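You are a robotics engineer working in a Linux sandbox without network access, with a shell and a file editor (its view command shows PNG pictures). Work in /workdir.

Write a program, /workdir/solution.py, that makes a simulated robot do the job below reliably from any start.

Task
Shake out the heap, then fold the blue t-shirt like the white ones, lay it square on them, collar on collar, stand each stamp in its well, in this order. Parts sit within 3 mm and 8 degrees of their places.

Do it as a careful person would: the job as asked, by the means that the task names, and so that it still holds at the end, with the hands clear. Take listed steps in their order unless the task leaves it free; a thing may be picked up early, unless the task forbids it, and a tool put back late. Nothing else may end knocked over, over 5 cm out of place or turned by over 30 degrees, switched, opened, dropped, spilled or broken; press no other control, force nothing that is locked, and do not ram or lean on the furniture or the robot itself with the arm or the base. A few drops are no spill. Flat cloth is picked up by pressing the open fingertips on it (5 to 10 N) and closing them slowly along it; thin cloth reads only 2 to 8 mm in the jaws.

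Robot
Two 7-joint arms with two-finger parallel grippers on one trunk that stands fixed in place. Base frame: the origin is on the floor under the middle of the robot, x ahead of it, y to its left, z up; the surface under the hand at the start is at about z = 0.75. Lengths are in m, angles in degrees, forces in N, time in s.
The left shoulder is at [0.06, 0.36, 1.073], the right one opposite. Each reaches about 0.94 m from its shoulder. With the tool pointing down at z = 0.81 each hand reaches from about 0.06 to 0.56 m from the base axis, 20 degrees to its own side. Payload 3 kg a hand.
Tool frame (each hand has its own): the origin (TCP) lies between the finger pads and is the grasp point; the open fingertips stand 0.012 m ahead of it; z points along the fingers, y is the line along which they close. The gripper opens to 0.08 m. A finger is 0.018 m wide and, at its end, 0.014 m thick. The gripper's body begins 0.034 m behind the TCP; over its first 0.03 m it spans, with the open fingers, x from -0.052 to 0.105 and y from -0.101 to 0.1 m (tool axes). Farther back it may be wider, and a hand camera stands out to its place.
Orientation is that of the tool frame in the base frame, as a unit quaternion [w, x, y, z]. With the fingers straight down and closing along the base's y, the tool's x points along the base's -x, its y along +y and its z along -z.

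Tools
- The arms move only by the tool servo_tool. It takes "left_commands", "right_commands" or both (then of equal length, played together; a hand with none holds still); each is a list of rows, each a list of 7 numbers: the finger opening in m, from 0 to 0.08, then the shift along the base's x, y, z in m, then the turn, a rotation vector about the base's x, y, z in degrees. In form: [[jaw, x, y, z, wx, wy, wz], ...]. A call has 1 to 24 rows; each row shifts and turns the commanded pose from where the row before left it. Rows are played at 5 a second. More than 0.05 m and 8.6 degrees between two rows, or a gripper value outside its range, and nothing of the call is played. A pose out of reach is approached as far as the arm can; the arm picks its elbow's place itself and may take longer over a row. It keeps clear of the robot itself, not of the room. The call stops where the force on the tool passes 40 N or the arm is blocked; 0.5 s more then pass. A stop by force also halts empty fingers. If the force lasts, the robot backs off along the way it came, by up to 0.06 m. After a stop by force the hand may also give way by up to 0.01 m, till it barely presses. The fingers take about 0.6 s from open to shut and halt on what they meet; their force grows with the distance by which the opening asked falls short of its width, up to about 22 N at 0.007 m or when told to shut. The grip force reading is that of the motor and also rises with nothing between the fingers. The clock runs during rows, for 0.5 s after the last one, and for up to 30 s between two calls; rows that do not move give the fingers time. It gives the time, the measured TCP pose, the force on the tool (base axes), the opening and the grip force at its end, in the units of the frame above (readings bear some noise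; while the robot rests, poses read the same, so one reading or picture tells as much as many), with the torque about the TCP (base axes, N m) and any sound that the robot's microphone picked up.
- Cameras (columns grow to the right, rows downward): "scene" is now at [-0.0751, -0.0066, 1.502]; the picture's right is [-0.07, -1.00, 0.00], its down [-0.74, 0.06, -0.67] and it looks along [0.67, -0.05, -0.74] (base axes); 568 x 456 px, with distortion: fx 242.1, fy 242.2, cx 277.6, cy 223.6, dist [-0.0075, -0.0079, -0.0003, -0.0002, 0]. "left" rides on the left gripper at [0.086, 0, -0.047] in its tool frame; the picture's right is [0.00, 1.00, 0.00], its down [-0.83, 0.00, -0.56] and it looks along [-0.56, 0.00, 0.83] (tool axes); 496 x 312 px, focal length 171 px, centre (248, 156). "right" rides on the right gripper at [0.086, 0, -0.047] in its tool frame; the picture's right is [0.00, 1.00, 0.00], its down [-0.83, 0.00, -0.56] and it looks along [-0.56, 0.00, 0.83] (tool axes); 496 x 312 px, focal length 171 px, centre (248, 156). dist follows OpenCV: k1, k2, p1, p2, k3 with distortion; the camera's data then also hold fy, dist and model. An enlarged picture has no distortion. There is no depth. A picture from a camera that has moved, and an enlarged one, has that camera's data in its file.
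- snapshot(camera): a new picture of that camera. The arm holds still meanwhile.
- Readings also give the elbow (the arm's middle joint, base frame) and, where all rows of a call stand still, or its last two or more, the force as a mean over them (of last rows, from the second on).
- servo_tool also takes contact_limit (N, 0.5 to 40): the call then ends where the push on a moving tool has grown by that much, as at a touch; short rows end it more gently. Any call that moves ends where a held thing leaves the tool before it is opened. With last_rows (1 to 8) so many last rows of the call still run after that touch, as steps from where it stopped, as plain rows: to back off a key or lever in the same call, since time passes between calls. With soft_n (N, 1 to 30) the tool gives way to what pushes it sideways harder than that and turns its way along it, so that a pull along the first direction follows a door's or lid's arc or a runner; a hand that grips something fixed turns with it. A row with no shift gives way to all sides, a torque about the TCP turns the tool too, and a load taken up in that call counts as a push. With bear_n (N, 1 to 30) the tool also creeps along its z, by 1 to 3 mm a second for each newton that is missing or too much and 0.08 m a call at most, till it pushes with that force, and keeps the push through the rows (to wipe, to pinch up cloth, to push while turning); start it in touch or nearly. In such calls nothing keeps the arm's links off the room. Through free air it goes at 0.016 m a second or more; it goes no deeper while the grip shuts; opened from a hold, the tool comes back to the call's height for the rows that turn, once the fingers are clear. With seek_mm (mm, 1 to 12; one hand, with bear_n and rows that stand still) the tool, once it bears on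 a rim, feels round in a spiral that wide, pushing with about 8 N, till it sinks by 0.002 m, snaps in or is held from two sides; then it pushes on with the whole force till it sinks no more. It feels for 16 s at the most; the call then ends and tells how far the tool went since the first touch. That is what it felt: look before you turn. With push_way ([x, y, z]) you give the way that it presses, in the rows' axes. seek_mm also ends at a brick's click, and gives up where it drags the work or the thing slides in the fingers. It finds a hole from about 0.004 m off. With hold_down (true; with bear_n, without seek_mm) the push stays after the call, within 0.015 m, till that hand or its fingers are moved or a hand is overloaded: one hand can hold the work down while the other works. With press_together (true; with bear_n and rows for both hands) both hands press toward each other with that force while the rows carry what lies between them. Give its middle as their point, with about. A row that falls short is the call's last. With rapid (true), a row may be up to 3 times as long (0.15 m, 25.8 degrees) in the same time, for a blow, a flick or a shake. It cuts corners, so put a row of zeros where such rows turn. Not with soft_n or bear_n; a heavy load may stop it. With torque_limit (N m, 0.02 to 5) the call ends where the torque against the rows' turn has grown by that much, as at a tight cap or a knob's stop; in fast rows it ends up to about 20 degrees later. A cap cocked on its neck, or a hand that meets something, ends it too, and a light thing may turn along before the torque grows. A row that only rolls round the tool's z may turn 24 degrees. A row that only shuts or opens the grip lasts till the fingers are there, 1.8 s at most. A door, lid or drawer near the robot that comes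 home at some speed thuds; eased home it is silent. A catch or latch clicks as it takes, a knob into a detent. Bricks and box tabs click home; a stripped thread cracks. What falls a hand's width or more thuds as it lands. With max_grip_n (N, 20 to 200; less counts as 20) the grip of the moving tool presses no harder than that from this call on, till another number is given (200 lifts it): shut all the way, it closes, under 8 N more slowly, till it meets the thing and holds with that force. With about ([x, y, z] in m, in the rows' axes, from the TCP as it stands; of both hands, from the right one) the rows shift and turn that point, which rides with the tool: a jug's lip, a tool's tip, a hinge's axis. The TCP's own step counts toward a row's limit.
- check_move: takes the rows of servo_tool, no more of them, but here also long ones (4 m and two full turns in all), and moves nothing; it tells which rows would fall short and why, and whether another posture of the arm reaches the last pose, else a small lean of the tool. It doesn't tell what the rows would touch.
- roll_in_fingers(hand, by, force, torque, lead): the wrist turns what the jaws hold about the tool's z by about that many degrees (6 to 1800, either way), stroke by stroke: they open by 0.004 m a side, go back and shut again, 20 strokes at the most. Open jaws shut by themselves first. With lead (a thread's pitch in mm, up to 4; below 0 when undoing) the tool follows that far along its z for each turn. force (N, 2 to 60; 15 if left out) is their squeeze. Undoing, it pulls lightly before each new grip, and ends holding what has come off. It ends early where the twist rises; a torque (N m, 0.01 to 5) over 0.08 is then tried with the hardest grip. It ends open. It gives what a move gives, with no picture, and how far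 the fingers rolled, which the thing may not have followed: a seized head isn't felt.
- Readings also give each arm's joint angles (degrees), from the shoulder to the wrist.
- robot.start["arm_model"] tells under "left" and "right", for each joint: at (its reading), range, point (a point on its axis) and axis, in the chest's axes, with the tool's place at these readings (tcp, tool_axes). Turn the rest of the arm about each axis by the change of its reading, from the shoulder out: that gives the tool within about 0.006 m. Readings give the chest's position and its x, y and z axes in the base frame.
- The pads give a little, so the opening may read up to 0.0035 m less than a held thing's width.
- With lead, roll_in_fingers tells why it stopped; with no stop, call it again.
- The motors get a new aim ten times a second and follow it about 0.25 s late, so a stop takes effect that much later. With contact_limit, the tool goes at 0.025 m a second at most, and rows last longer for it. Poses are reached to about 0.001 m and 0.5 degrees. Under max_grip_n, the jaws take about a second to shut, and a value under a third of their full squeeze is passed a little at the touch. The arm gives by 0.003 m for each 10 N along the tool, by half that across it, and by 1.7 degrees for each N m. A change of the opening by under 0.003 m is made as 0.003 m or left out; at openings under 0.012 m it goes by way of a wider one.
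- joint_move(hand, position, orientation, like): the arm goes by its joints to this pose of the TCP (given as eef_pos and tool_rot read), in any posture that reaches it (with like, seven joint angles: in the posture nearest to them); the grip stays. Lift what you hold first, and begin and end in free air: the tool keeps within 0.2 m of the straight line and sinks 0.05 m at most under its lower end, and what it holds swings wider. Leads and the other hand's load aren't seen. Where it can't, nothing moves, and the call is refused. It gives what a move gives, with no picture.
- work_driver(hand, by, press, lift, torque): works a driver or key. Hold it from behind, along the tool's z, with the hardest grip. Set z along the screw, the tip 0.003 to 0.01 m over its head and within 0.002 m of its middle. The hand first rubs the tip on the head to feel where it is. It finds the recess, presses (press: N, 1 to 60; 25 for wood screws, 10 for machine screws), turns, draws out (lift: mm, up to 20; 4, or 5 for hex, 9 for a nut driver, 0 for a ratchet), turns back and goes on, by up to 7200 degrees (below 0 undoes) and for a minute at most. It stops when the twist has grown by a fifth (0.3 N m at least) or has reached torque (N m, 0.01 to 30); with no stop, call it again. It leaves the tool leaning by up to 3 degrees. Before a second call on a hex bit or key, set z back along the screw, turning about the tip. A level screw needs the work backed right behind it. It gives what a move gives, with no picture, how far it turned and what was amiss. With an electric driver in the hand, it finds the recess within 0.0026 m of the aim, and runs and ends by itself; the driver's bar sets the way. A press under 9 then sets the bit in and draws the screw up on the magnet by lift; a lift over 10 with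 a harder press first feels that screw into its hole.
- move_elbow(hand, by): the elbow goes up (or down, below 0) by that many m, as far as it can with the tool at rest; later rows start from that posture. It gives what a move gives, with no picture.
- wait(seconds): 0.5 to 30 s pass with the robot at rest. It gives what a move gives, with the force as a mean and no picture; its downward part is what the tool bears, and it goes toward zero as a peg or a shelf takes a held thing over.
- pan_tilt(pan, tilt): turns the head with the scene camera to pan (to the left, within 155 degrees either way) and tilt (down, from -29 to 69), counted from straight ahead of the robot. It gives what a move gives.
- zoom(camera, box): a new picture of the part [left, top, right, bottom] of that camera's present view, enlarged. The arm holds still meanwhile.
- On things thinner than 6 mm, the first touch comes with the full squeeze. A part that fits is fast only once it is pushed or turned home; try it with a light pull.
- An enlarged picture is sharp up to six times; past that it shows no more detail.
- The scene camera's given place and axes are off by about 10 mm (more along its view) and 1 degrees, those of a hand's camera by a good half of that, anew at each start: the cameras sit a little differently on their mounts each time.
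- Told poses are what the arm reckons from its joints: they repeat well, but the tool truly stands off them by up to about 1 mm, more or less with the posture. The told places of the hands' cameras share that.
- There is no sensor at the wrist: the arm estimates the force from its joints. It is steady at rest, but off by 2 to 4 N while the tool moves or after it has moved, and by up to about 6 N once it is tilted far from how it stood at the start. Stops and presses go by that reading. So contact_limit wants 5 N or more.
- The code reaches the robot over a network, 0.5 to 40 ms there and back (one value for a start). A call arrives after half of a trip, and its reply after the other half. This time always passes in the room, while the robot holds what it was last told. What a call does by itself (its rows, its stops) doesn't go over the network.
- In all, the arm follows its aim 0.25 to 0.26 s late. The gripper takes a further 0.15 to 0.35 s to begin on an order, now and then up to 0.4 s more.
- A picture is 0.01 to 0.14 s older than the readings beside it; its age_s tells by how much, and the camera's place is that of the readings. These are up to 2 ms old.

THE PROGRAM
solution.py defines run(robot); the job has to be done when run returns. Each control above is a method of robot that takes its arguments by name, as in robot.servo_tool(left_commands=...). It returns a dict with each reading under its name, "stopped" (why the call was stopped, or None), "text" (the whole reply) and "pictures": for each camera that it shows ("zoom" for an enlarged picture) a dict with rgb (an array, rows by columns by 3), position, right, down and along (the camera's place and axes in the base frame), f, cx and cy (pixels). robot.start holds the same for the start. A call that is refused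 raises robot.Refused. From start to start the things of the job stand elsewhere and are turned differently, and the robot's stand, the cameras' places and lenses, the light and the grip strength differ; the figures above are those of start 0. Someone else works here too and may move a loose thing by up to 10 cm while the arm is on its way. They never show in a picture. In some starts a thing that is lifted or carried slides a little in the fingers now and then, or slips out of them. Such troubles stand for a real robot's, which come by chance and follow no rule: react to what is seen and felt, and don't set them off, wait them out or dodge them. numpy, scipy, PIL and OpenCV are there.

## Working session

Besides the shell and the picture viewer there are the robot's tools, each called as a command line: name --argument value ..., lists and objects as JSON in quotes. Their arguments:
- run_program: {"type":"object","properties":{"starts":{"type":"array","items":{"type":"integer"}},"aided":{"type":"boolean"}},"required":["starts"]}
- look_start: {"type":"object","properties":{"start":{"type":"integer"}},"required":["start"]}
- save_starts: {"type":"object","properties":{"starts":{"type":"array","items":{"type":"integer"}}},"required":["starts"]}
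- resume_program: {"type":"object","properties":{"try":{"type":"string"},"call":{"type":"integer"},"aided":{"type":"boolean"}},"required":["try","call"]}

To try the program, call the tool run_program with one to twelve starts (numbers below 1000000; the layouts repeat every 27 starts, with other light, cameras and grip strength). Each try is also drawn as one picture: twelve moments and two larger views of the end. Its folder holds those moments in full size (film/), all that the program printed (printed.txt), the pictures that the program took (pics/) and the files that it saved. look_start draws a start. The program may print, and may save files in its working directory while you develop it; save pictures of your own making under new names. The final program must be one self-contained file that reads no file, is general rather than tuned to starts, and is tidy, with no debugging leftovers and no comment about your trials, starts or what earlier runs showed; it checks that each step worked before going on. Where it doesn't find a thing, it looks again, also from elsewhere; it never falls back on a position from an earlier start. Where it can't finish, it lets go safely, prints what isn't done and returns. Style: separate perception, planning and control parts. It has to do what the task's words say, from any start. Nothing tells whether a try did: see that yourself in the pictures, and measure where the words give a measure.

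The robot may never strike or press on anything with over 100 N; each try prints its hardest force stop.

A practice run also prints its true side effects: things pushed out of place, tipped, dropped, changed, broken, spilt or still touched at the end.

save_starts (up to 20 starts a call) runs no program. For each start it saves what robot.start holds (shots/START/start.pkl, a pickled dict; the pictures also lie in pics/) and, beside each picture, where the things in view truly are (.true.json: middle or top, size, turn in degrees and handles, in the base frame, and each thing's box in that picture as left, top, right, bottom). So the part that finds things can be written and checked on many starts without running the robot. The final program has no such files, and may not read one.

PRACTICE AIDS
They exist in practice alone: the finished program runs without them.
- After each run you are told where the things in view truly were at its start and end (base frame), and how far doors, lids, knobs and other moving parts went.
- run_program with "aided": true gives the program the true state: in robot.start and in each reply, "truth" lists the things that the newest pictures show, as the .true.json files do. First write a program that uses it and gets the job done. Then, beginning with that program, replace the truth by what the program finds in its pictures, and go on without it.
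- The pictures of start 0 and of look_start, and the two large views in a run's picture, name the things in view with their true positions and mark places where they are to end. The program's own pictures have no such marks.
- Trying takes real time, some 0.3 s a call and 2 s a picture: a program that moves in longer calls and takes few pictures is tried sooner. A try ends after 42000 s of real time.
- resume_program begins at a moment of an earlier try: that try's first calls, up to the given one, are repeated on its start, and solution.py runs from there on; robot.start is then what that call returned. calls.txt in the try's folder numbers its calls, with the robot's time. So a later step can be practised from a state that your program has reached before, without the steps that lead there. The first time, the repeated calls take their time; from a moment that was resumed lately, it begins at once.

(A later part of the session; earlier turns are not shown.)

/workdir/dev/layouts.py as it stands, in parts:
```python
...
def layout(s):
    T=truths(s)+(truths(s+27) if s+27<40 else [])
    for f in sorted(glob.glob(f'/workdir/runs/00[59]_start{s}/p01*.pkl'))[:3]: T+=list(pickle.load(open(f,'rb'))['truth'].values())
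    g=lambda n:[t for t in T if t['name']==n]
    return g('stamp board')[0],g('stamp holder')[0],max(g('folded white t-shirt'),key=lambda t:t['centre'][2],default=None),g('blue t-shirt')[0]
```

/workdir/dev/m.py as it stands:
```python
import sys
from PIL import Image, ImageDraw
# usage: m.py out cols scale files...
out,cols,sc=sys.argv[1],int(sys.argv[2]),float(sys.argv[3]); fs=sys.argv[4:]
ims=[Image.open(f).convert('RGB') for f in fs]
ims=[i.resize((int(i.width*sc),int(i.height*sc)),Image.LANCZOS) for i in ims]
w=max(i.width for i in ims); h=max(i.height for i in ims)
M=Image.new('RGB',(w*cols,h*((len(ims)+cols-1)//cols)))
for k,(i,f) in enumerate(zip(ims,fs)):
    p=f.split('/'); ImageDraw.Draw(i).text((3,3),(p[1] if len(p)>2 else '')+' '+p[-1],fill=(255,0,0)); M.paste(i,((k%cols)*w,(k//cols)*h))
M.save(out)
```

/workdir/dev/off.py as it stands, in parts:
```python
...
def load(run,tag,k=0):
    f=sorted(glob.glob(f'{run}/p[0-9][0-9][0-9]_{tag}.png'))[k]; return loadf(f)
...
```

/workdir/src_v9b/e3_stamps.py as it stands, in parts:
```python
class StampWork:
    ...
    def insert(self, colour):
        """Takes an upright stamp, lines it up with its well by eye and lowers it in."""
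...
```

View /workdir/v/a.png

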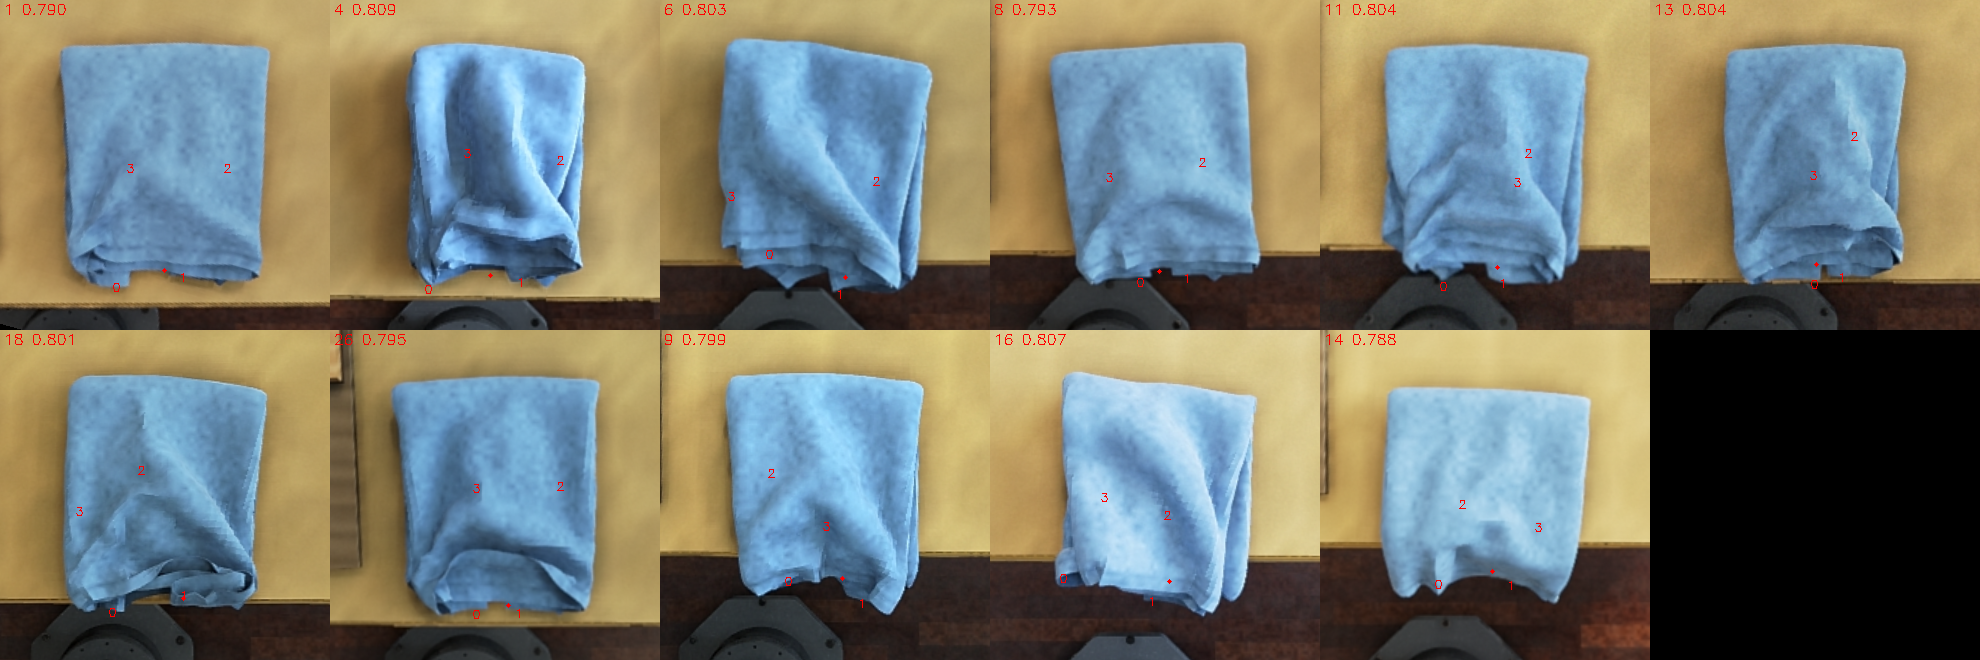

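```bash
cd /workdir; for s in 1 4 6 8 9 11 13 14 16 18 26; do echo "== $s $(awk '/STACKED/{f=1} f' runs/023_start$s/log.txt | grep "  tip\|  stretch\|TROUBLE\|square\|match\|  hem\|  open\|print" | cut -d' ' -f2- | sed -E 's/\[[-0-9. ]+\] -?[0-9]+ //; s/corner /c/g; s/ at /@/g; s/ +/ /g; s/tip right/R/; s/tip left/L/; s/stretch/S/; s/square/sq/; s/print/p/; s/match/m/' | tr -d "'" | tr '\n' ';' | cut -c1-900)"; done; for s in 1 4 6 8 9 11 13 14 16 18 26; do echo $s $(grep -B8 -m1 "packet" runs/023_start$s/log.txt | grep "plan\|pinched" | tail -2| cut -d' ' -f2-); done
```

```text
== 1  R c1@31; L c0@19; S 0.473 [c0@14, c2@57]; p 0; m [0.72 0.48]; L c1@21; S 0.402 [c1@8, c3@104]; p 0; sq 130 0.68; m [0.72 0.69]; R c3@64; S 0.449 [c1@15, c3@54]; p 230; m [0.7 0.66]; R c2@19; L c0@16; S 0.482 [c0@43, c2@10]; p 0;
== 4  R c1@23; L c0@26; S 0.482 [c0@7, c2@8]; p 0; sq 81 0.55; m [0.77 0.59]; L c3@19; S 0.358 [c1@9, c2@46]; p 0; m [0.75 0.66]; R c3@89; S 0.484 [c1@11, c3@56]; p 17; sq 100 0.61; m [0.85 0.65]; L c2@20; S 0.389 [c2@5, c3@64]; p 0; sq 137 0.91; hem [(c1@24, 0.69), (c0@16, 0.75)]; open 0.96; p 567; R c2@21; L c3@12; S 0.432 [c0@4, c2@11]; p 0;
== 6  R c1@15; R c0@60; L c0@10; S 0.487 [c1@19, c3@81]; p 0; m [0.75 0.4 ]; L c0@23; S 0.426 [c0@19, c3@149]; p 0; m [0.49 0.5 ]; R c2@6; S 0.501 [c0@18, c2@2]; p 0; m [0.86 0.71]; L c3@22; S 0.441 [c3@5, c2@3]; p 0; sq 126 0.84; hem [(c0@20, 0.76), (c1@19, 0.73)]; open 0.91; p 0;
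== 8  R c1@20; L c0@27; S 0.431 [c0@10, c2@47]; p 0; sq 76 0.64; m [0.86 0.59]; L c1@24; S 0.38 [c1@14, c3@67]; p 0; sq 79 0.81; m [0.87 0.65]; R c3@23; S 0.502 [c1@12, c3@16]; p 285; sq 133 0.58; m [0.84 0.69]; R c2@16; L c0@28; S 0.511 [c0@14, c2@11]; p 0;
== 9  R c1@34; R c1@32; L c0@32; S 0.461 [c0@9, c2@49]; p 0; sq 81 0.63; m [0.79 0.49]; L c1@21; S 0.406 [c1@11, c3@75]; p 0; sq 85 0.76; m [0.83 0.68]; R c3@24; S 0.453 [c1@11, c3@70]; p 0; m [0.68 0.59]; L c0@21; S 0.363 [c0@19, c3@54]; p 0; m [0.41 0.49]; R c2@19; S 0.496 [c0@20, c2@16]; p 0;
== 11  R c1@30; L c0@26; S 0.443 [c0@1, c2@55]; p 0; m [0.89 0.54]; L c1@26; S 0.394 [c1@18, c3@55]; p 0; sq 85 0.67; m [0.79 0.57]; R c3@81; S 0.498 [c1@18, c3@63]; p 10;
== 13  R c1@19; L c0@23; S 0.417 [c0@7, c2@14]; p 0; sq 101 0.69; m [0.81 0.54]; R c2@77; S 0.471 [c0@6, c2@44]; p 0; m [0.65 0.67]; R c3@29; S 0.297 [c0@8, c3@14]; p 549; m [0.33 0.23];TROUBLE the shirt could not be taken by its cuffs; R c1@19; L c2@24; S 0.329 [c2@13, c1@12]; p 5;
== 14  R c1@20; L c0@25; S 0.446 [c0@11, c2@18]; p 0; sq 88 0.55; m [0.74 0.5 ]; L c1@22; S 0.389 [c1@16, c3@59]; p 0; sq 109 0.7; m [0.76 0.61]; R c3@20; S 0.492 [c1@16, c3@9]; p 209; sq 107 0.64; m [0.83 0.67]; R c2@16; L c0@18; S 0.483 [c0@52, c2@12]; p 0;
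== 16  R c1@40; R c1@40; L c0@30; S 0.484 [c0@19, c2@92]; p 0; m [0.76 0.46]; L c1@26; S 0.399 [c1@22, c3@113]; p 0; sq 90 0.82;TROUBLE the hem does not lie flat; R c2@148; L c0@49; S 0.479 [c0@24, c2@107]; p 0; sq 88 0.51; m [0.67 0.56]; L c1@58; S 0.386 [c1@9, c3@85]; p 0;
== 18  R c1@37; R c1@64; L c0@14; S 0.485 [c1@26, c3@85]; p 0; m [0.68 0.52]; L c0@19; S 0.426 [c0@17, c3@147]; p 0; m [0.22 0.32]; R c2@35; S 0.488 [c0@17, c2@33]; p 0; sq 96 0.74; m [0.85 0.72]; L c3@20; S 0.432 [c3@5, c2@34]; p 0;
== 26  R c1@16; R c0@12; L c1@23; S 0.446 [c1@2, c3@54]; p 0; sq 77 0.63; m [0.88 0.52]; L c2@23; S 0.342 [c2@11, c0@55]; p 0; m [0.83 0.69]; R c0@22; S 0.513 [c2@11, c0@7]; p 554; sq 110 0.65; m [0.63 0.9 ]; L c3@21; R c1@20; S 0.481 [c3@11, c1@9]; p 0;
1 plan 3.9 {'l': (-47, [34, 34, 34], []), 'r': (-92, [-8, -8, -8], [])} pinched {'l': 0.0032, 'r': 0.0049}
4 plan 7.4 {'l': (-47, [40, 40, 40], []), 'r': (-77, [-15, -15, -15], [])} pinched {'l': 0.0022, 'r': 0.0043}
6 plan 7.4 {'l': (-34, [40, 40, 40], []), 'r': (-79, [-8, -8, -8], [])} pinched {'l': 0.002, 'r': 0.0031}
8 plan 4.0 {'l': (-43, [28, 28, 28], []), 'r': (-88, [-8, -8, -8], [])} pinched {'l': 0.004, 'r': 0.0042}
9 plan 7.9 {'l': (-31, [40, 40, 40], []), 'r': (-76, [-8, -8, -8], [])} pinched {'l': 0.0045, 'r': 0.0029}
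11 plan 7.9 {'l': (-33, [40, 40, 40], []), 'r': (-78, [-8, -8, -8], [])} pinched {'l': 0.0039, 'r': 0.0043}
13 plan 8.2 {'l': (-32, [40, 40, 40], []), 'r': (-77, [-8, -8, -8], [])} pinched {'l': 0.0046, 'r': 0.0035}
14 plan 9.5 {'l': (-35, [40, 34, 34], []), 'r': (-80, [-8, -8, -8], [])} pinched {'l': 0.0034, 'r': 0.0057}
16 plan 8.6 {'l': (-50, [34, 34, 34], []), 'r': (-95, [-15, -15, -15], [])} pinched {'l': 0.0016, 'r': 0.0034}
18 plan 4.6 {'l': (-34, [34, 34, 34], []), 'r': (-79, [-8, -8, -8], [])} pinched {'l': 0.0042, 'r': 0.0049}
26 plan 2.6 {'l': (-45, [28, 28, 28], []), 'r': (-90, [-8, -8, -8], [])} pinched {'l': 0.0041, 'r': 0.0062}
```

```bash
cd /workdir; awk '/stretch 0.297/{f=1} f' runs/023_start13/log.txt | cut -c1-200 | head -24; ls runs/023_start13/*.png | tail -26 | tr '\n' ' ' | sed 's#runs/023_start13/##g'; python dev/m.py v/a.png 5 0.6 $(ls runs/023_start13/p0{59,6[0-9]}*.png | head -10)
```

```text
390/7206   stretch 0.297 ['corner 0 at 8', 'corner 3 at 14']
390/7206     print 549
390/7206     match [0.33 0.23]
392/7265  holding ['right'] l [0.482, -0.017, 1.249] w=0.0347 F=[-1.1, -2.7, 0.5] q=[27, -19, 14, 126, 2, 34, -177] | r [0.482, -0.32, 1.25] w=0.0046 F=[1.3, 0.4, -1.8] q=[8, -35, -1, 131, -3, 67, -17
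403/7535  holding ['right'] l [0.503, -0.097, 0.997] w=0.0797 F=[-1.6, -1.5, 1.4] q=[32, 13, 15, 120, -32, 31, -124] | r [0.452, -0.391, 1.009] w=0.0046 F=[0.8, 0.2, -0.6] q=[1, -25, -5, 156, -5, 44, 
416/7802  holding ['right'] l [0.503, -0.097, 0.997] w=0.0797 F=[-2.5, -1.7, -1.9] q=[32, 13, 16, 120, -32, 31, -124] | r [0.453, -0.39, 1.01] w=0.0046 F=[2.7, 0.2, -1.3] q=[2, -25, -6, 155, -5, 44, -
428/8053  holding ['right'] l [0.502, -0.098, 0.998] w=0.0797 F=[-0.8, -4.3, 1.0] q=[32, 13, 16, 120, -32, 31, -123] | r [0.453, -0.391, 1.01] w=0.0046 F=[1.5, 0.4, -1.0] q=[2, -25, -6, 155, -5, 44, -
441/8333  holding ['right'] l [0.502, -0.096, 0.997] w=0.0797 F=[-0.4, -2.1, 2.6] q=[32, 13, 16, 120, -32, 31, -124] | r [0.452, -0.392, 1.01] w=0.0044 F=[0.7, -0.1, -2.0] q=[1, -25, -6, 155, -5, 44, 
452/8594  holding ['right'] l [0.501, -0.096, 0.997] w=0.0797 F=[-2.2, -0.6, 0.8] q=[31, 13, 16, 120, -32, 31, -123] | r [0.454, -0.392, 1.01] w=0.0044 F=[1.1, 0.5, -0.9] q=[2, -25, -7, 155, -5, 44, -
464/8849  holding ['right'] l [0.502, -0.097, 0.997] w=0.0797 F=[-0.9, -3.3, 2.4] q=[31, 13, 16, 120, -32, 31, -123] | r [0.453, -0.392, 1.01] w=0.0043 F=[2.4, 0.1, -1.3] q=[1, -25, -6, 155, -5, 44, -
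475/9069  holding ['right'] l [0.501, -0.097, 0.997] w=0.0797 F=[-0.7, -0.5, -0.8] q=[31, 13, 17, 120, -33, 31, -123] | r [0.454, -0.392, 1.011] w=0.0043 F=[1.6, 0.0, -0.4] q=[2, -25, -7, 155, -6, 44,
487/9282  holding ['right'] l [0.503, -0.097, 0.997] w=0.0797 F=[-2.2, -2.2, 2.6] q=[31, 13, 17, 119, -32, 32, -124] | r [0.454, -0.393, 1.011] w=0.0043 F=[0.0, 0.1, -0.9] q=[3, -25, -8, 155, -6, 45, 
498/9451  holding ['right'] l [0.502, -0.098, 0.997] w=0.0797 F=[-3.5, -1.5, 1.8] q=[32, 13, 16, 120, -32, 32, -124] | r [0.455, -0.392, 1.012] w=0.0043 F=[1.0, -0.2, -0.9] q=[2, -25, -7, 155, -6, 44,
509/9672 TROUBLE the shirt could not be taken by its cuffs
525/9955  holding [] l [0.632, 0.663, 1.079] w=0.0797 F=[1.1, -1.8, 0.7] q=[-9, 18, -22, 94, 7, 69, -208] | r [0.465, -0.173, 0.861] w=0.0403 F=[0.5, 0.4, -0.1] q=[15, 6, 10, 148, -3, 26, -174]
529/9982     plan 0.2 {'r': (-51, [0], [])}
529/9982   tip right [ 0.418 -0.167  0.75 ] 39 corner 1 at 19
533/10024     press {'r': ([0.4237, -0.1699, 0.7693], 14.0)}
540/10154     pinched {'r': 0.0027}
540/10154  holding ['right'] l [0.632, 0.663, 1.08] w=0.0797 F=[-0.3, 0.9, 0.2] q=[-9, 18, -22, 94, 7, 69, -208] | r [0.422, -0.17, 0.823] w=0.0027 F=[1.5, 0.7, -1.4] q=[12, 9, 14, 154, -8, 17, -96]
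548/10277     plan 0.7 {'l': (-64, [16], [])}
548/10277   tip left [ 0.527 -0.272  0.75 ] -119 corner 2 at 24
551/10321     press {'l': ([0.5295, -0.2682, 0.7684], 8.5)}
554/10366     pinched {'l': 0.0022}
p054_inspect.png p055_pick_up.png p056_search.png p057_pick_up.png p058_pick_up.png p059_take_lowest.png p060_stretch.png p061_take_lowest.png p062_stretch.png p063_take_free_sleeve.png p064_stretch.png p065_take_lowest.png p066_take_lowest.png p067_take_lowest.png p068_take_lowest.png p069_take_lowest.png p070_take_lowest.png p071_take_lowest.png p072_take_lowest.png p073_take_lowest.png p074_take_lowest.png p075_pick_up.png p076_pick_up.png p077_pick_up.png p078_take_lowest.png p079_stretch.png 
```

View /workdir/v/a.png

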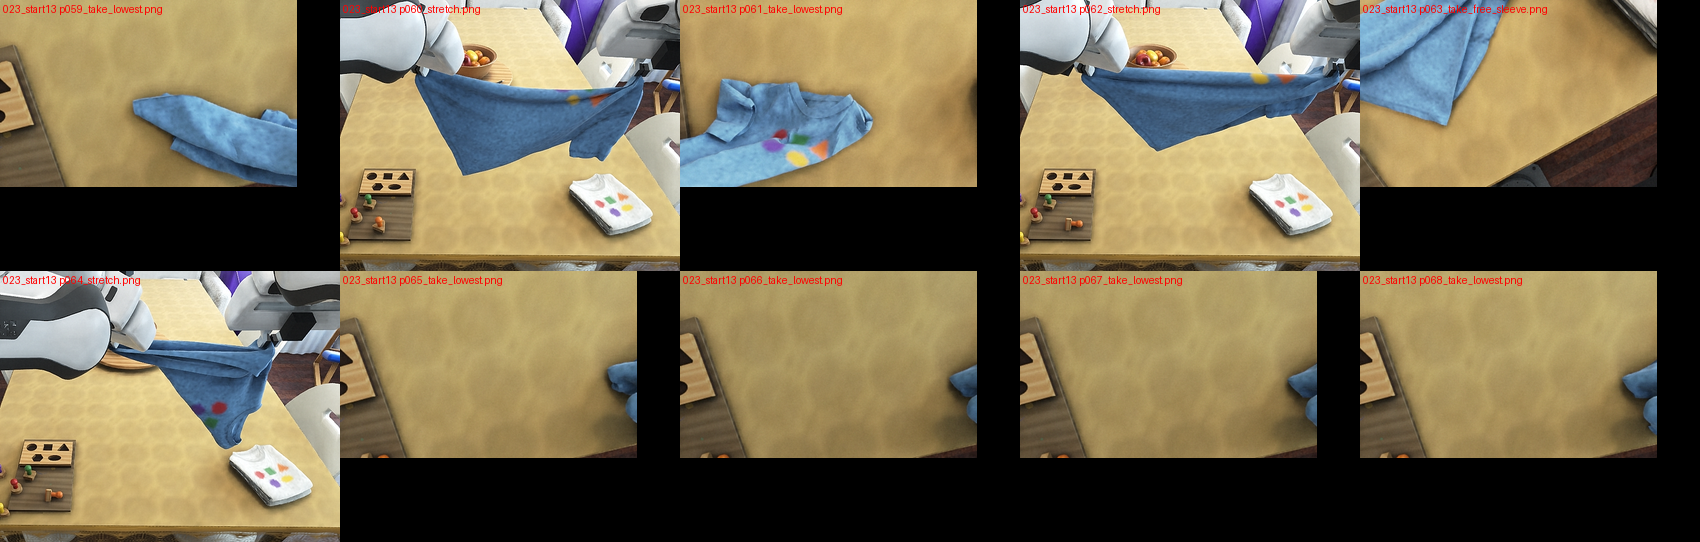

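```bash
cd /workdir; grep -m12 "tip\|press\|pinched\|edge" runs/023_start26/log.txt | cut -c1-140; cat dev/k1.py; cat dev/layouts.py; cat dev/ed.py; python - <<'E'
import sys,json,glob,numpy as np
sys.path.insert(0,'dev'); from layouts import layout
for s in range(27):
    b,h,p,sh=layout(s); o=np.array(b['centre'][:2])-[0.576,0.126]; board=np.array([0.421,0.031])+o
    T={}
    for f in glob.glob(f'shots/{s}/pics/*.true.json'):
        d=json.load(open(f)); d=d if isinstance(d,list) else d.get('things',d)
        for t in (d if isinstance(d,list) else [dict(v,name=k) for k,v in d.items()]):
            if t['name'].endswith('stamp'): T[t['name']]=t['centre']
    print(s,board.round(3),'hold',((np.array(h['centre'][:2])-board)*100).round(),'pile',np.round(p['centre'][:2],2),sorted([(round((c[1]-board[1])*100),round((c[0]-board[0])*100)) for c in T.values()]))
E
```

```text
31/100 edge 0.3720000000000002 board 0.0789593224742425 0.42200000000000026
94/317   tip right [ 0.649 -0.261  0.75 ] 89 corner 2 at 8
98/414     press {'r': ([0.6493, -0.2598, 0.7657], 5.9)}
104/741     pinched {'r': 0.003}
114/1110   tip left [ 0.558 -0.026  0.75 ] -103 corner 0 at 23
117/1234     press {'l': ([0.5588, -0.0261, 0.7663], 9.9)}
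120/1355     pinched {'l': 0.0048}
136/1965   tip left [0.561 0.059 0.75 ] -58 corner 3 at 22
140/2076     press {'l': ([0.5597, 0.0587, 0.7709], 16.9)}
141/2101     press {'l': ([0.5597, 0.0588, 0.7709], 11.0)}
142/2152     pinched {'l': 0.0018}
168/2531     press {'l': ([0.7043, 0.0061, 0.7649], 3.8), 'r': ([0.7036, -0.2869, 0.765], 1.3)}
exec(open('dev/off.py').read()); sys.path.insert(0,'dev'); from layouts import layout; import time
class Trouble(Exception): pass
share_out=lambda g,*a:plan_grips(g,permutations(HANDS,len(g)),*a)
ALL={}
for s in map(int,sys.argv[1:] or range(27)):
    b,h,p,sh=layout(s); o=np.array(b['centre'][:2])-[0.576,0.126]
    if not p: continue
    edge=0.372+o[0]; board=np.array([0.421,0.031])+o; pile=Body(at_height(p['centre'],PILE_TOP),turn(wrap(p['yaw']+90)*UP)); holder=Body(at_height(h['centre'],HOLDER_TOP),np.eye(3))
    obs=np.vstack([holder_balls(holder),balls_at(pile_outline(pile)-0.015*UP,0.015)])
    pl=folding_place(edge,board,obs); T=outline_points(np.c_[SHIRT,np.zeros(13)],0.002)[0]; now={k:parking_pose(k,Pose([0,0,0],0)) for k in HANDS}; C=[]; T[:,1]=T[:,1].clip(-.198,.198)
    LOG=lambda *a:C.append('%.1f'%a[1]+'('+' '.join(k+str(v[0]) for k,v in a[2].items())+')')
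    G=[]
    for side in (1,-1): G.append(share_out(side_grips(pl.world(T),pl,side,edge,board,obs),now,obs)[1])
    T[:,1]=T[:,1].clip(-0.087,0.087); G.append(share_out(hem_grips(pl.world(T),pl),now,obs)[1])
    T[:,0]=np.maximum(T[:,0],0.218); out=pl.world(T); pk=Body(pl.world([0.218,0,0]),pl.R)
    new=pile
    for _ in range(2):
        n=plan_push(new,1,14,lambda q:stacking_cost(q,out,edge))[1]
        if stacking_cost(n,out,edge)<stacking_cost(new,out,edge)-.6: new=n
    a,b=stacking_plan(out,pk,.217,new); plan={k:a[k]+b[k] for k in HANDS}; B={k:[arm_balls(k,q) for q in plan[k]] for k in HANDS}; ALL[s]=[{k:[vars(q) for q in g[k]] for k in g} for g in G+[plan]]
    print('%2d'%s,'e%.2f b%5.2f over %6.3f dy %.3f h%2d pile %6.3f'%(edge,board[1],edge-pl.p[0]+0.425,board[1]-pl.world([.3,0,0])[1],round(heading(-pl.R[:,0])),pl.world([.3,.2,0])[1]-pile_outline(pile)[:,1].max()),*C,'c%.1f'%stacking_cost(new,out,edge),'spare %.3f gap %.3f'%(min(x[1] for x in B['left']),min(ball_gap(x[0],y[0]) for x,y in zip(*B.values()))),'rs %.2f'%max(x[1] for x in B['right']))
pickle.dump(ALL,open('dev/plans%d.pkl'%min(ALL),'wb'))
import json,glob,pickle
def truths(s):
    T=[]
    for c in('scene','right','left'):
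        try: T+=json.load(open(f'/workdir/shots/{s}/pics/000_{c}.true.json'))['things']
        except Exception: pass
    return T
def layout(s):
    T=truths(s)+(truths(s+27) if s+27<40 else [])
    for f in sorted(glob.glob(f'/workdir/runs/00[59]_start{s}/p01*.pkl'))[:3]: T+=list(pickle.load(open(f,'rb'))['truth'].values())
    g=lambda n:[t for t in T if t['name']==n]
    return g('stamp board')[0],g('stamp holder')[0],max(g('folded white t-shirt'),key=lambda t:t['centre'][2],default=None),g('blue t-shirt')[0]
def sub(f,a,b,new):
    s=open(f).read(); i=s.index(a); j=s.index(b,i+1) if b else len(s); open(f,'w').write(s[:i]+new+s[j:])
def rep(f,a,b):
    s=open(f).read(); assert a in s,(f,a); open(f,'w').write(s.replace(a,b))
0 [0.421 0.031] hold [23. 10.] pile [ 0.59 -0.49] [(-5, 12), (1, 1), (8, 11), (9, 4), (20, 2)]
1 [ 0.371 -0.019] hold [22. 10.] pile [ 0.54 -0.64] [(-2, 12), (1, 2), (12, 11), (20, -1), (20, 10)]
2 [0.471 0.031] hold [22. 10.] pile [ 0.6  -0.58] [(0, 2), (1, 10), (9, 4), (17, 0), (17, 9)]
3 [ 0.421 -0.019] hold [23. 10.] pile [ 0.56 -0.59] [(-2, 3), (9, 4), (15, 13), (16, 6), (20, 1)]
4 [0.421 0.181] hold [23. 10.] pile [ 0.58 -0.42] [(-6, 0), (3, 9), (7, 1), (8, 13), (18, 11)]
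5 [0.471 0.131] hold [22. 10.] pile [ 0.63 -0.41] [(-6, 13), (2, 4), (9, 0), (13, 11), (18, -2)]
6 [0.471 0.081] hold [22. 10.] pile [ 0.6  -0.52] [(-2, 0), (3, 7), (3, 13), (8, 0), (24, 12)]
7 [0.421 0.031] hold [23. 10.] pile [ 0.57 -0.59] [(-5, 9), (2, 1), (11, 10), (18, 11), (25, 6)]Traceback (most recent call last):
  File "<stdin>", line 10, in <module>
TypeError: 'NoneType' object is not subscriptable
```

```bash
cd /workdir; cat src/e2_survey.py src/c3_table.py; sed -n 1,29p src/a_geom.py
```

```text
class Table:
    """What is where: found by looking, and kept up to date."""

    def __init__(self, arms, eyes):
        self.arms, self.eyes = arms, eyes
        self.holder = self.pile = self.edge = self.board = None
        self.stamps, self.seated = {}, set()

    def search(self, name, spot, hand, near=None):
        """Looks for something: where it was, with the scene camera, then with a hand's camera all over its side."""
        if near is not None and (found := spot(self.eyes.look(hand, near, 0.5, 0.34))) is not None:
            return found
        side = SIDE[hand]
        for x, y in ((0.65, 0.2 if side > 0 else -0.5), (0.6, 0.0 if side > 0 else -0.3)):
            if (found := spot(self.eyes.see("scene", np.array([x, y, TABLE]), 0.55))) is not None:
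                return found
        for x, y in product((0.6, 0.75, 0.45), (0.2, 0.4, 0.0) if side > 0 else (-0.5, -0.3, -0.7)):
            with suppress(Trouble):
                if (found := spot(self.eyes.look(hand, np.array([x, y, TABLE]), 0.5, 0.34))) is not None:
                    return found
        raise Trouble(f"the {name} was not found")

    def measure_mount(self, hand, marks, body, sight):
        """Views a marked body from several sides and works out how the hand's camera sits; returns the body."""
        level, ahead, sign = body.p[2], heading(body.p - SHOULDER[hand]), SIDE[hand]
        for _ in range(3):
            sightings = []
            for az, lean, height, side in ((260, 12, 0.26, -20), (180, -8, 0.2, 28), (95, 0, 0.2, -28), (85, 36, 0.18, 25),
                                           (15, 36, 0.2, -10)):
                view = self.eyes.look(hand, body.p, 0.3, height, sign * side, ahead + sign * az, lean)
                if (seen := sight(view)) is not None:
                    body = seen[0]
                    sightings.append((view, seen[1]))
            if len(sightings) >= 4:
                mount, body, miss = calibrate(on_floor(marks), body, level, sightings)
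                LOG("mount", hand, len(sightings), (mount[:3] * 1000).round(1), mount[3:].round(2), body.p.round(4), turn_vector(body.R).round(1), round(miss, 2))  #D
                if miss < 2.5:
                    self.eyes.mounts[hand] = mount
                    return body
        raise Trouble(f"the {hand} camera could not be calibrated")

    def survey(self):
        def wells(view):
            if (rough := spot_holder(view)) is not None:
                holder, share = fit_holder([view], rough)
                return (holder, view.pixels(holder.world(on_floor(WELLS)))) if share > 0.6 else None

        self.arms.park(*HANDS)
        self.pile = self.measure_mount("right", PRINT, self.search("white pile", spot_pile, "right")[0], spot_pile)
        self.pile = Body(at_height(self.pile.p, PILE_TOP), turn(heading(self.pile.R[:, 0]) * UP))
        self.arms.park("right")
        self.holder = self.measure_mount("left", WELLS, self.search("stamp holder", spot_holder, "left"), wells)
        for back in (0.18, 0.26, 0.12):
            view = self.eyes.look("left", at_height(self.holder.p - [back, 0.08, 0], TABLE), 1.0, 0.36, az=160)
            self.edge = find_table_edge(view, self.holder.p[1] + np.linspace(-0.25, 0.1, 30))
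            if self.edge is not None:
                self.board = find_board(view, self.holder, self.edge)
                LOG("edge", self.edge, "board", *self.board[::-1])  #D
                return
        raise Trouble("the table's edge was not found")

    def find_pile(self):
        """Measures the pile's place anew, from right above it."""
        for _ in range(3):
            if seen := spot_pile(self.eyes.look("right", self.pile.p, 0.4, 0.3)):
                self.pile = seen[0]
                return
            self.arms.park("right")
            self.pile = self.search("white pile", spot_pile, "right")[0]
        raise Trouble("the white pile could not be measured")

    def check_holder(self):
        """Measures the holder's pose anew and sees which stamps stand in their wells."""
        for again in range(3):
            if again:
                self.holder = self.search("stamp holder", lambda view: spot_holder(view, self.seated), "left", self.holder.p)
            views = [self.eyes.look("left", self.holder.p, 0.22, 0.21, side) for side in (-18, 18)]
            standing = [well_poses(colour, self.holder, -WELL_DEPTH)[0] for colour in self.seated]
            holder, share = fit_holder(views, self.holder, standing)
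            LOG("  holder", holder.p.round(4), turn_vector(holder.R).round(1), round(share, 2))  #D
            if share > 0.55:
                break
        else:
            raise Trouble("the stamp holder could not be measured")
        self.holder = holder
        for colour in sorted(self.seated):
            self.stamps[colour] = well_poses(colour, holder, -WELL_DEPTH)[0]
            stamp, share = refit_stamp(colour, views, self.stamps[colour], holder)
            LOG("    seated?", colour, round(share, 2), ((relative(holder, stamp).p - at_height(WELLS[colour], 0)) * 1000).round(1), round(relative(holder, stamp).tilt))  #D
            if share < 0.6 or not is_seated(colour, stamp, holder):
                self.seated.remove(colour)

    def inspect_stamp(self, colour, near):
        """The stamp's pose from close views around a place, or None."""
        for az in (None, 20):
            views = [self.eyes.look("left", near, 0.15, 0.19, side, az) for side in (-24, 24)]
            heads = find_knobs(colour, views, near, 0.12)
            if not heads:
                return None
            stamp, share = fit_stamp(colour, views, heads, self.holder)
            LOG("  inspect", colour, stamp.p.round(4), round(stamp.tilt), round(share, 2), TRUE(self.arms, colour, stamp))  #D
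            if share > 0.52:
                return stamp
            near = at_height(heads[0], TABLE + 0.025)
        return None

    def overviews(self, middle):
        return [self.eyes.look("left", at_height(middle, TABLE), 0.45, 0.34, side, az=90) for side in (-16, 16)]

    def find_stamp(self, colour, views=None):
        """Looks for a stamp where it was last, then in overviews of ever more of the table."""
        last = self.stamps.get(colour)
        stamp = last and self.inspect_stamp(colour, last.world(HEAD / 2))
        board = np.array([self.edge + 0.16, self.board[1] + 0.09, TABLE])
        middles = [last.p] if last else [board]
        middles += [board + [x, y, 0] for x, y in product((0, 0.2), (0, -0.2, 0.2))]
        while stamp is None and middles:
            middle = middles.pop(0)
            with suppress(Trouble):
                views = views or self.overviews(middle)
                heads = find_knobs(colour, views, middle, 0.32)
                for head in heads[:1] + [head for head in heads if np.linalg.norm(head - heads[0]) > 0.07]:
                    stamp = stamp or self.inspect_stamp(colour, at_height(head, TABLE + 0.025))
            views = None
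        if stamp is None:
            self.stamps.pop(colour, None)
            raise Trouble(f"the {colour} stamp was not found")
        self.stamps[colour] = stamp
        return stamp

    def obstacles(self, but=None):
        pile = np.c_[pile_outline(self.pile) - 0.015 * UP, np.full(len(pile_outline(self.pile)), 0.015)]
        return np.vstack([stamp_balls(stamp for colour, stamp in self.stamps.items() if colour != but),
                          holder_balls(self.holder), pile])
PRINT = {"red": (-0.0115, 0.0481), "green": (-0.0104, 0.0037), "orange": (-0.0144, -0.0427),
         "purple": (-0.0553, 0.0264), "yellow": (-0.0541, -0.0232)}
PILE_TOP, PILE_LENGTH, PILE_WIDTH = TABLE + 0.042, 0.229, 0.189
BOARD = np.array([0.31, 0.19, 0.009])


def table_mask(view):
    return hue_within(view, 28, 62) & (view.hsv[..., 1] + 0.45 * view.hsv[..., 2] > 0.64)


def spot_pile(view):
    """The top of the white pile, its x toward the collar, and the pixels of the five marks printed on it."""
    white = (view.hsv[..., 1] < 0.16) & (view.hsv[..., 2] > 0.45)
    inside = ndimage.binary_fill_holes(ndimage.binary_opening(white)) & (view.hsv[..., 1] > 0.22)
    marks = [[middle for middle, _ in blobs(view, hue_within(view, *HUES[colour]) & inside, PILE_TOP, 0.0003, 0.002)]
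             for colour in PRINT]
    for seen in product(*marks):
        angle, shift = flat_fit(list(PRINT.values()), seen)
        pile = Body(at_height(shift, PILE_TOP), turn(angle * UP))
        if np.abs(pile.world(on_floor(PRINT))[:, :2] - seen).max() < 0.012:
            return pile, view.pixels(np.c_[seen, np.full(5, PILE_TOP)])
    return None


def pile_outline(pile):
    corners = np.c_[ring(4, PILE_LENGTH / 2 ** 0.5, PILE_WIDTH / 2 ** 0.5, 45), np.zeros(4)]
    return pile.world(np.vstack([corners, outline_points(corners, 0.03)[0]]))


def find_table_edge(view, ys):
    """How far ahead the table begins."""
    xs = np.arange(0.15, 0.65, 0.002)
    pixels = view.pixels(np.stack(np.broadcast_arrays(xs[:, None], ys[None], TABLE), axis=-1))
    covered = (table_mask(view) & (view.hsv[..., 2] > 0.3)).astype(np.float32)
    on = ndimage.binary_opening((sample(covered, pixels) * view.clear(pixels)).mean(axis=1) > 0.25, np.ones(8))
    first = np.argmax(on)
    return xs[first] if on.any() and first > 4 and view.clear(pixels[first - 4]).any() else None


def find_board(view, holder, edge):
    """The corner of the dark board that is nearest to the robot on the side of the shirts."""
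    xs, ys = np.arange(edge + 0.006, edge + 0.48, 0.002), holder.p[1] + np.arange(-0.35, 0.3, 0.002)
    colours = sample(view.rgb.astype(np.float32), view.pixels(np.stack(np.broadcast_arrays(xs[:, None], ys, TABLE + 0.005), axis=-1)))
    yellowness = np.log(np.maximum(colours[..., :2].mean(axis=-1) - colours[..., 2], 25))
    along, across = (np.clip(-ndimage.gaussian_filter1d(yellowness, 1.5, axis, order=1), -0.12, 0.12) for axis in (0, 1))
    length, width = np.round(BOARD[:2] / 0.002).astype(int)
    ends = sliding_window_view(along[:-length] - 0.5 * along[length:], width + 1, axis=1).mean(axis=-1)
    sides = sliding_window_view(across[:, :-width] - 0.5 * across[:, width:], length + 1, axis=0).mean(axis=-1)
    row, column = np.unravel_index(np.argmax(ends + sides), ends.shape)
    return np.array([xs[row], ys[column]])


def is_bare(views, point, radius):
    """Whether some view shows nothing but table around a point."""
    spots = at_height(point, TABLE) + np.vstack([np.c_[ring(16, radius * s), np.zeros(16)] for s in (0.3, 0.65, 1)])
    return any(view.clear(view.pixels(spots)).all()
               and sample(table_mask(view).astype(np.float32), view.pixels(spots)).mean() > 0.95 for view in views)
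from contextlib import contextmanager, suppress
from dataclasses import dataclass
from functools import cached_property
from itertools import accumulate, permutations, product

import cv2
import numpy as np
from numpy.lib.stride_tricks import sliding_window_view
from numpy.polynomial import Polynomial
from scipy import ndimage
from scipy.optimize import least_squares
from scipy.spatial.distance import cdist
from scipy.spatial.transform import Rotation
from scipy.stats import theilslopes

HANDS = ("left", "right")
SIDE = {"left": 1, "right": -1}
SHOULDER = {"left": np.array([0.06, 0.36, 1.073]), "right": np.array([0.06, -0.36, 1.073])}
CAMERA_IN_TOOL = np.array([0.086, 0.0, -0.047])
CAMERA_AXES = np.array([[0.0, 1.0, 0.0], [-0.829, 0.0, -0.559], [-0.559, 0.0, 0.829]]).T
UP = np.array([0.0, 0.0, 1.0])
TABLE = 0.75


def unit(v):
    v = np.asarray(v, float)
    return v / np.maximum(np.linalg.norm(v, axis=-1, keepdims=True), 1e-12)
```

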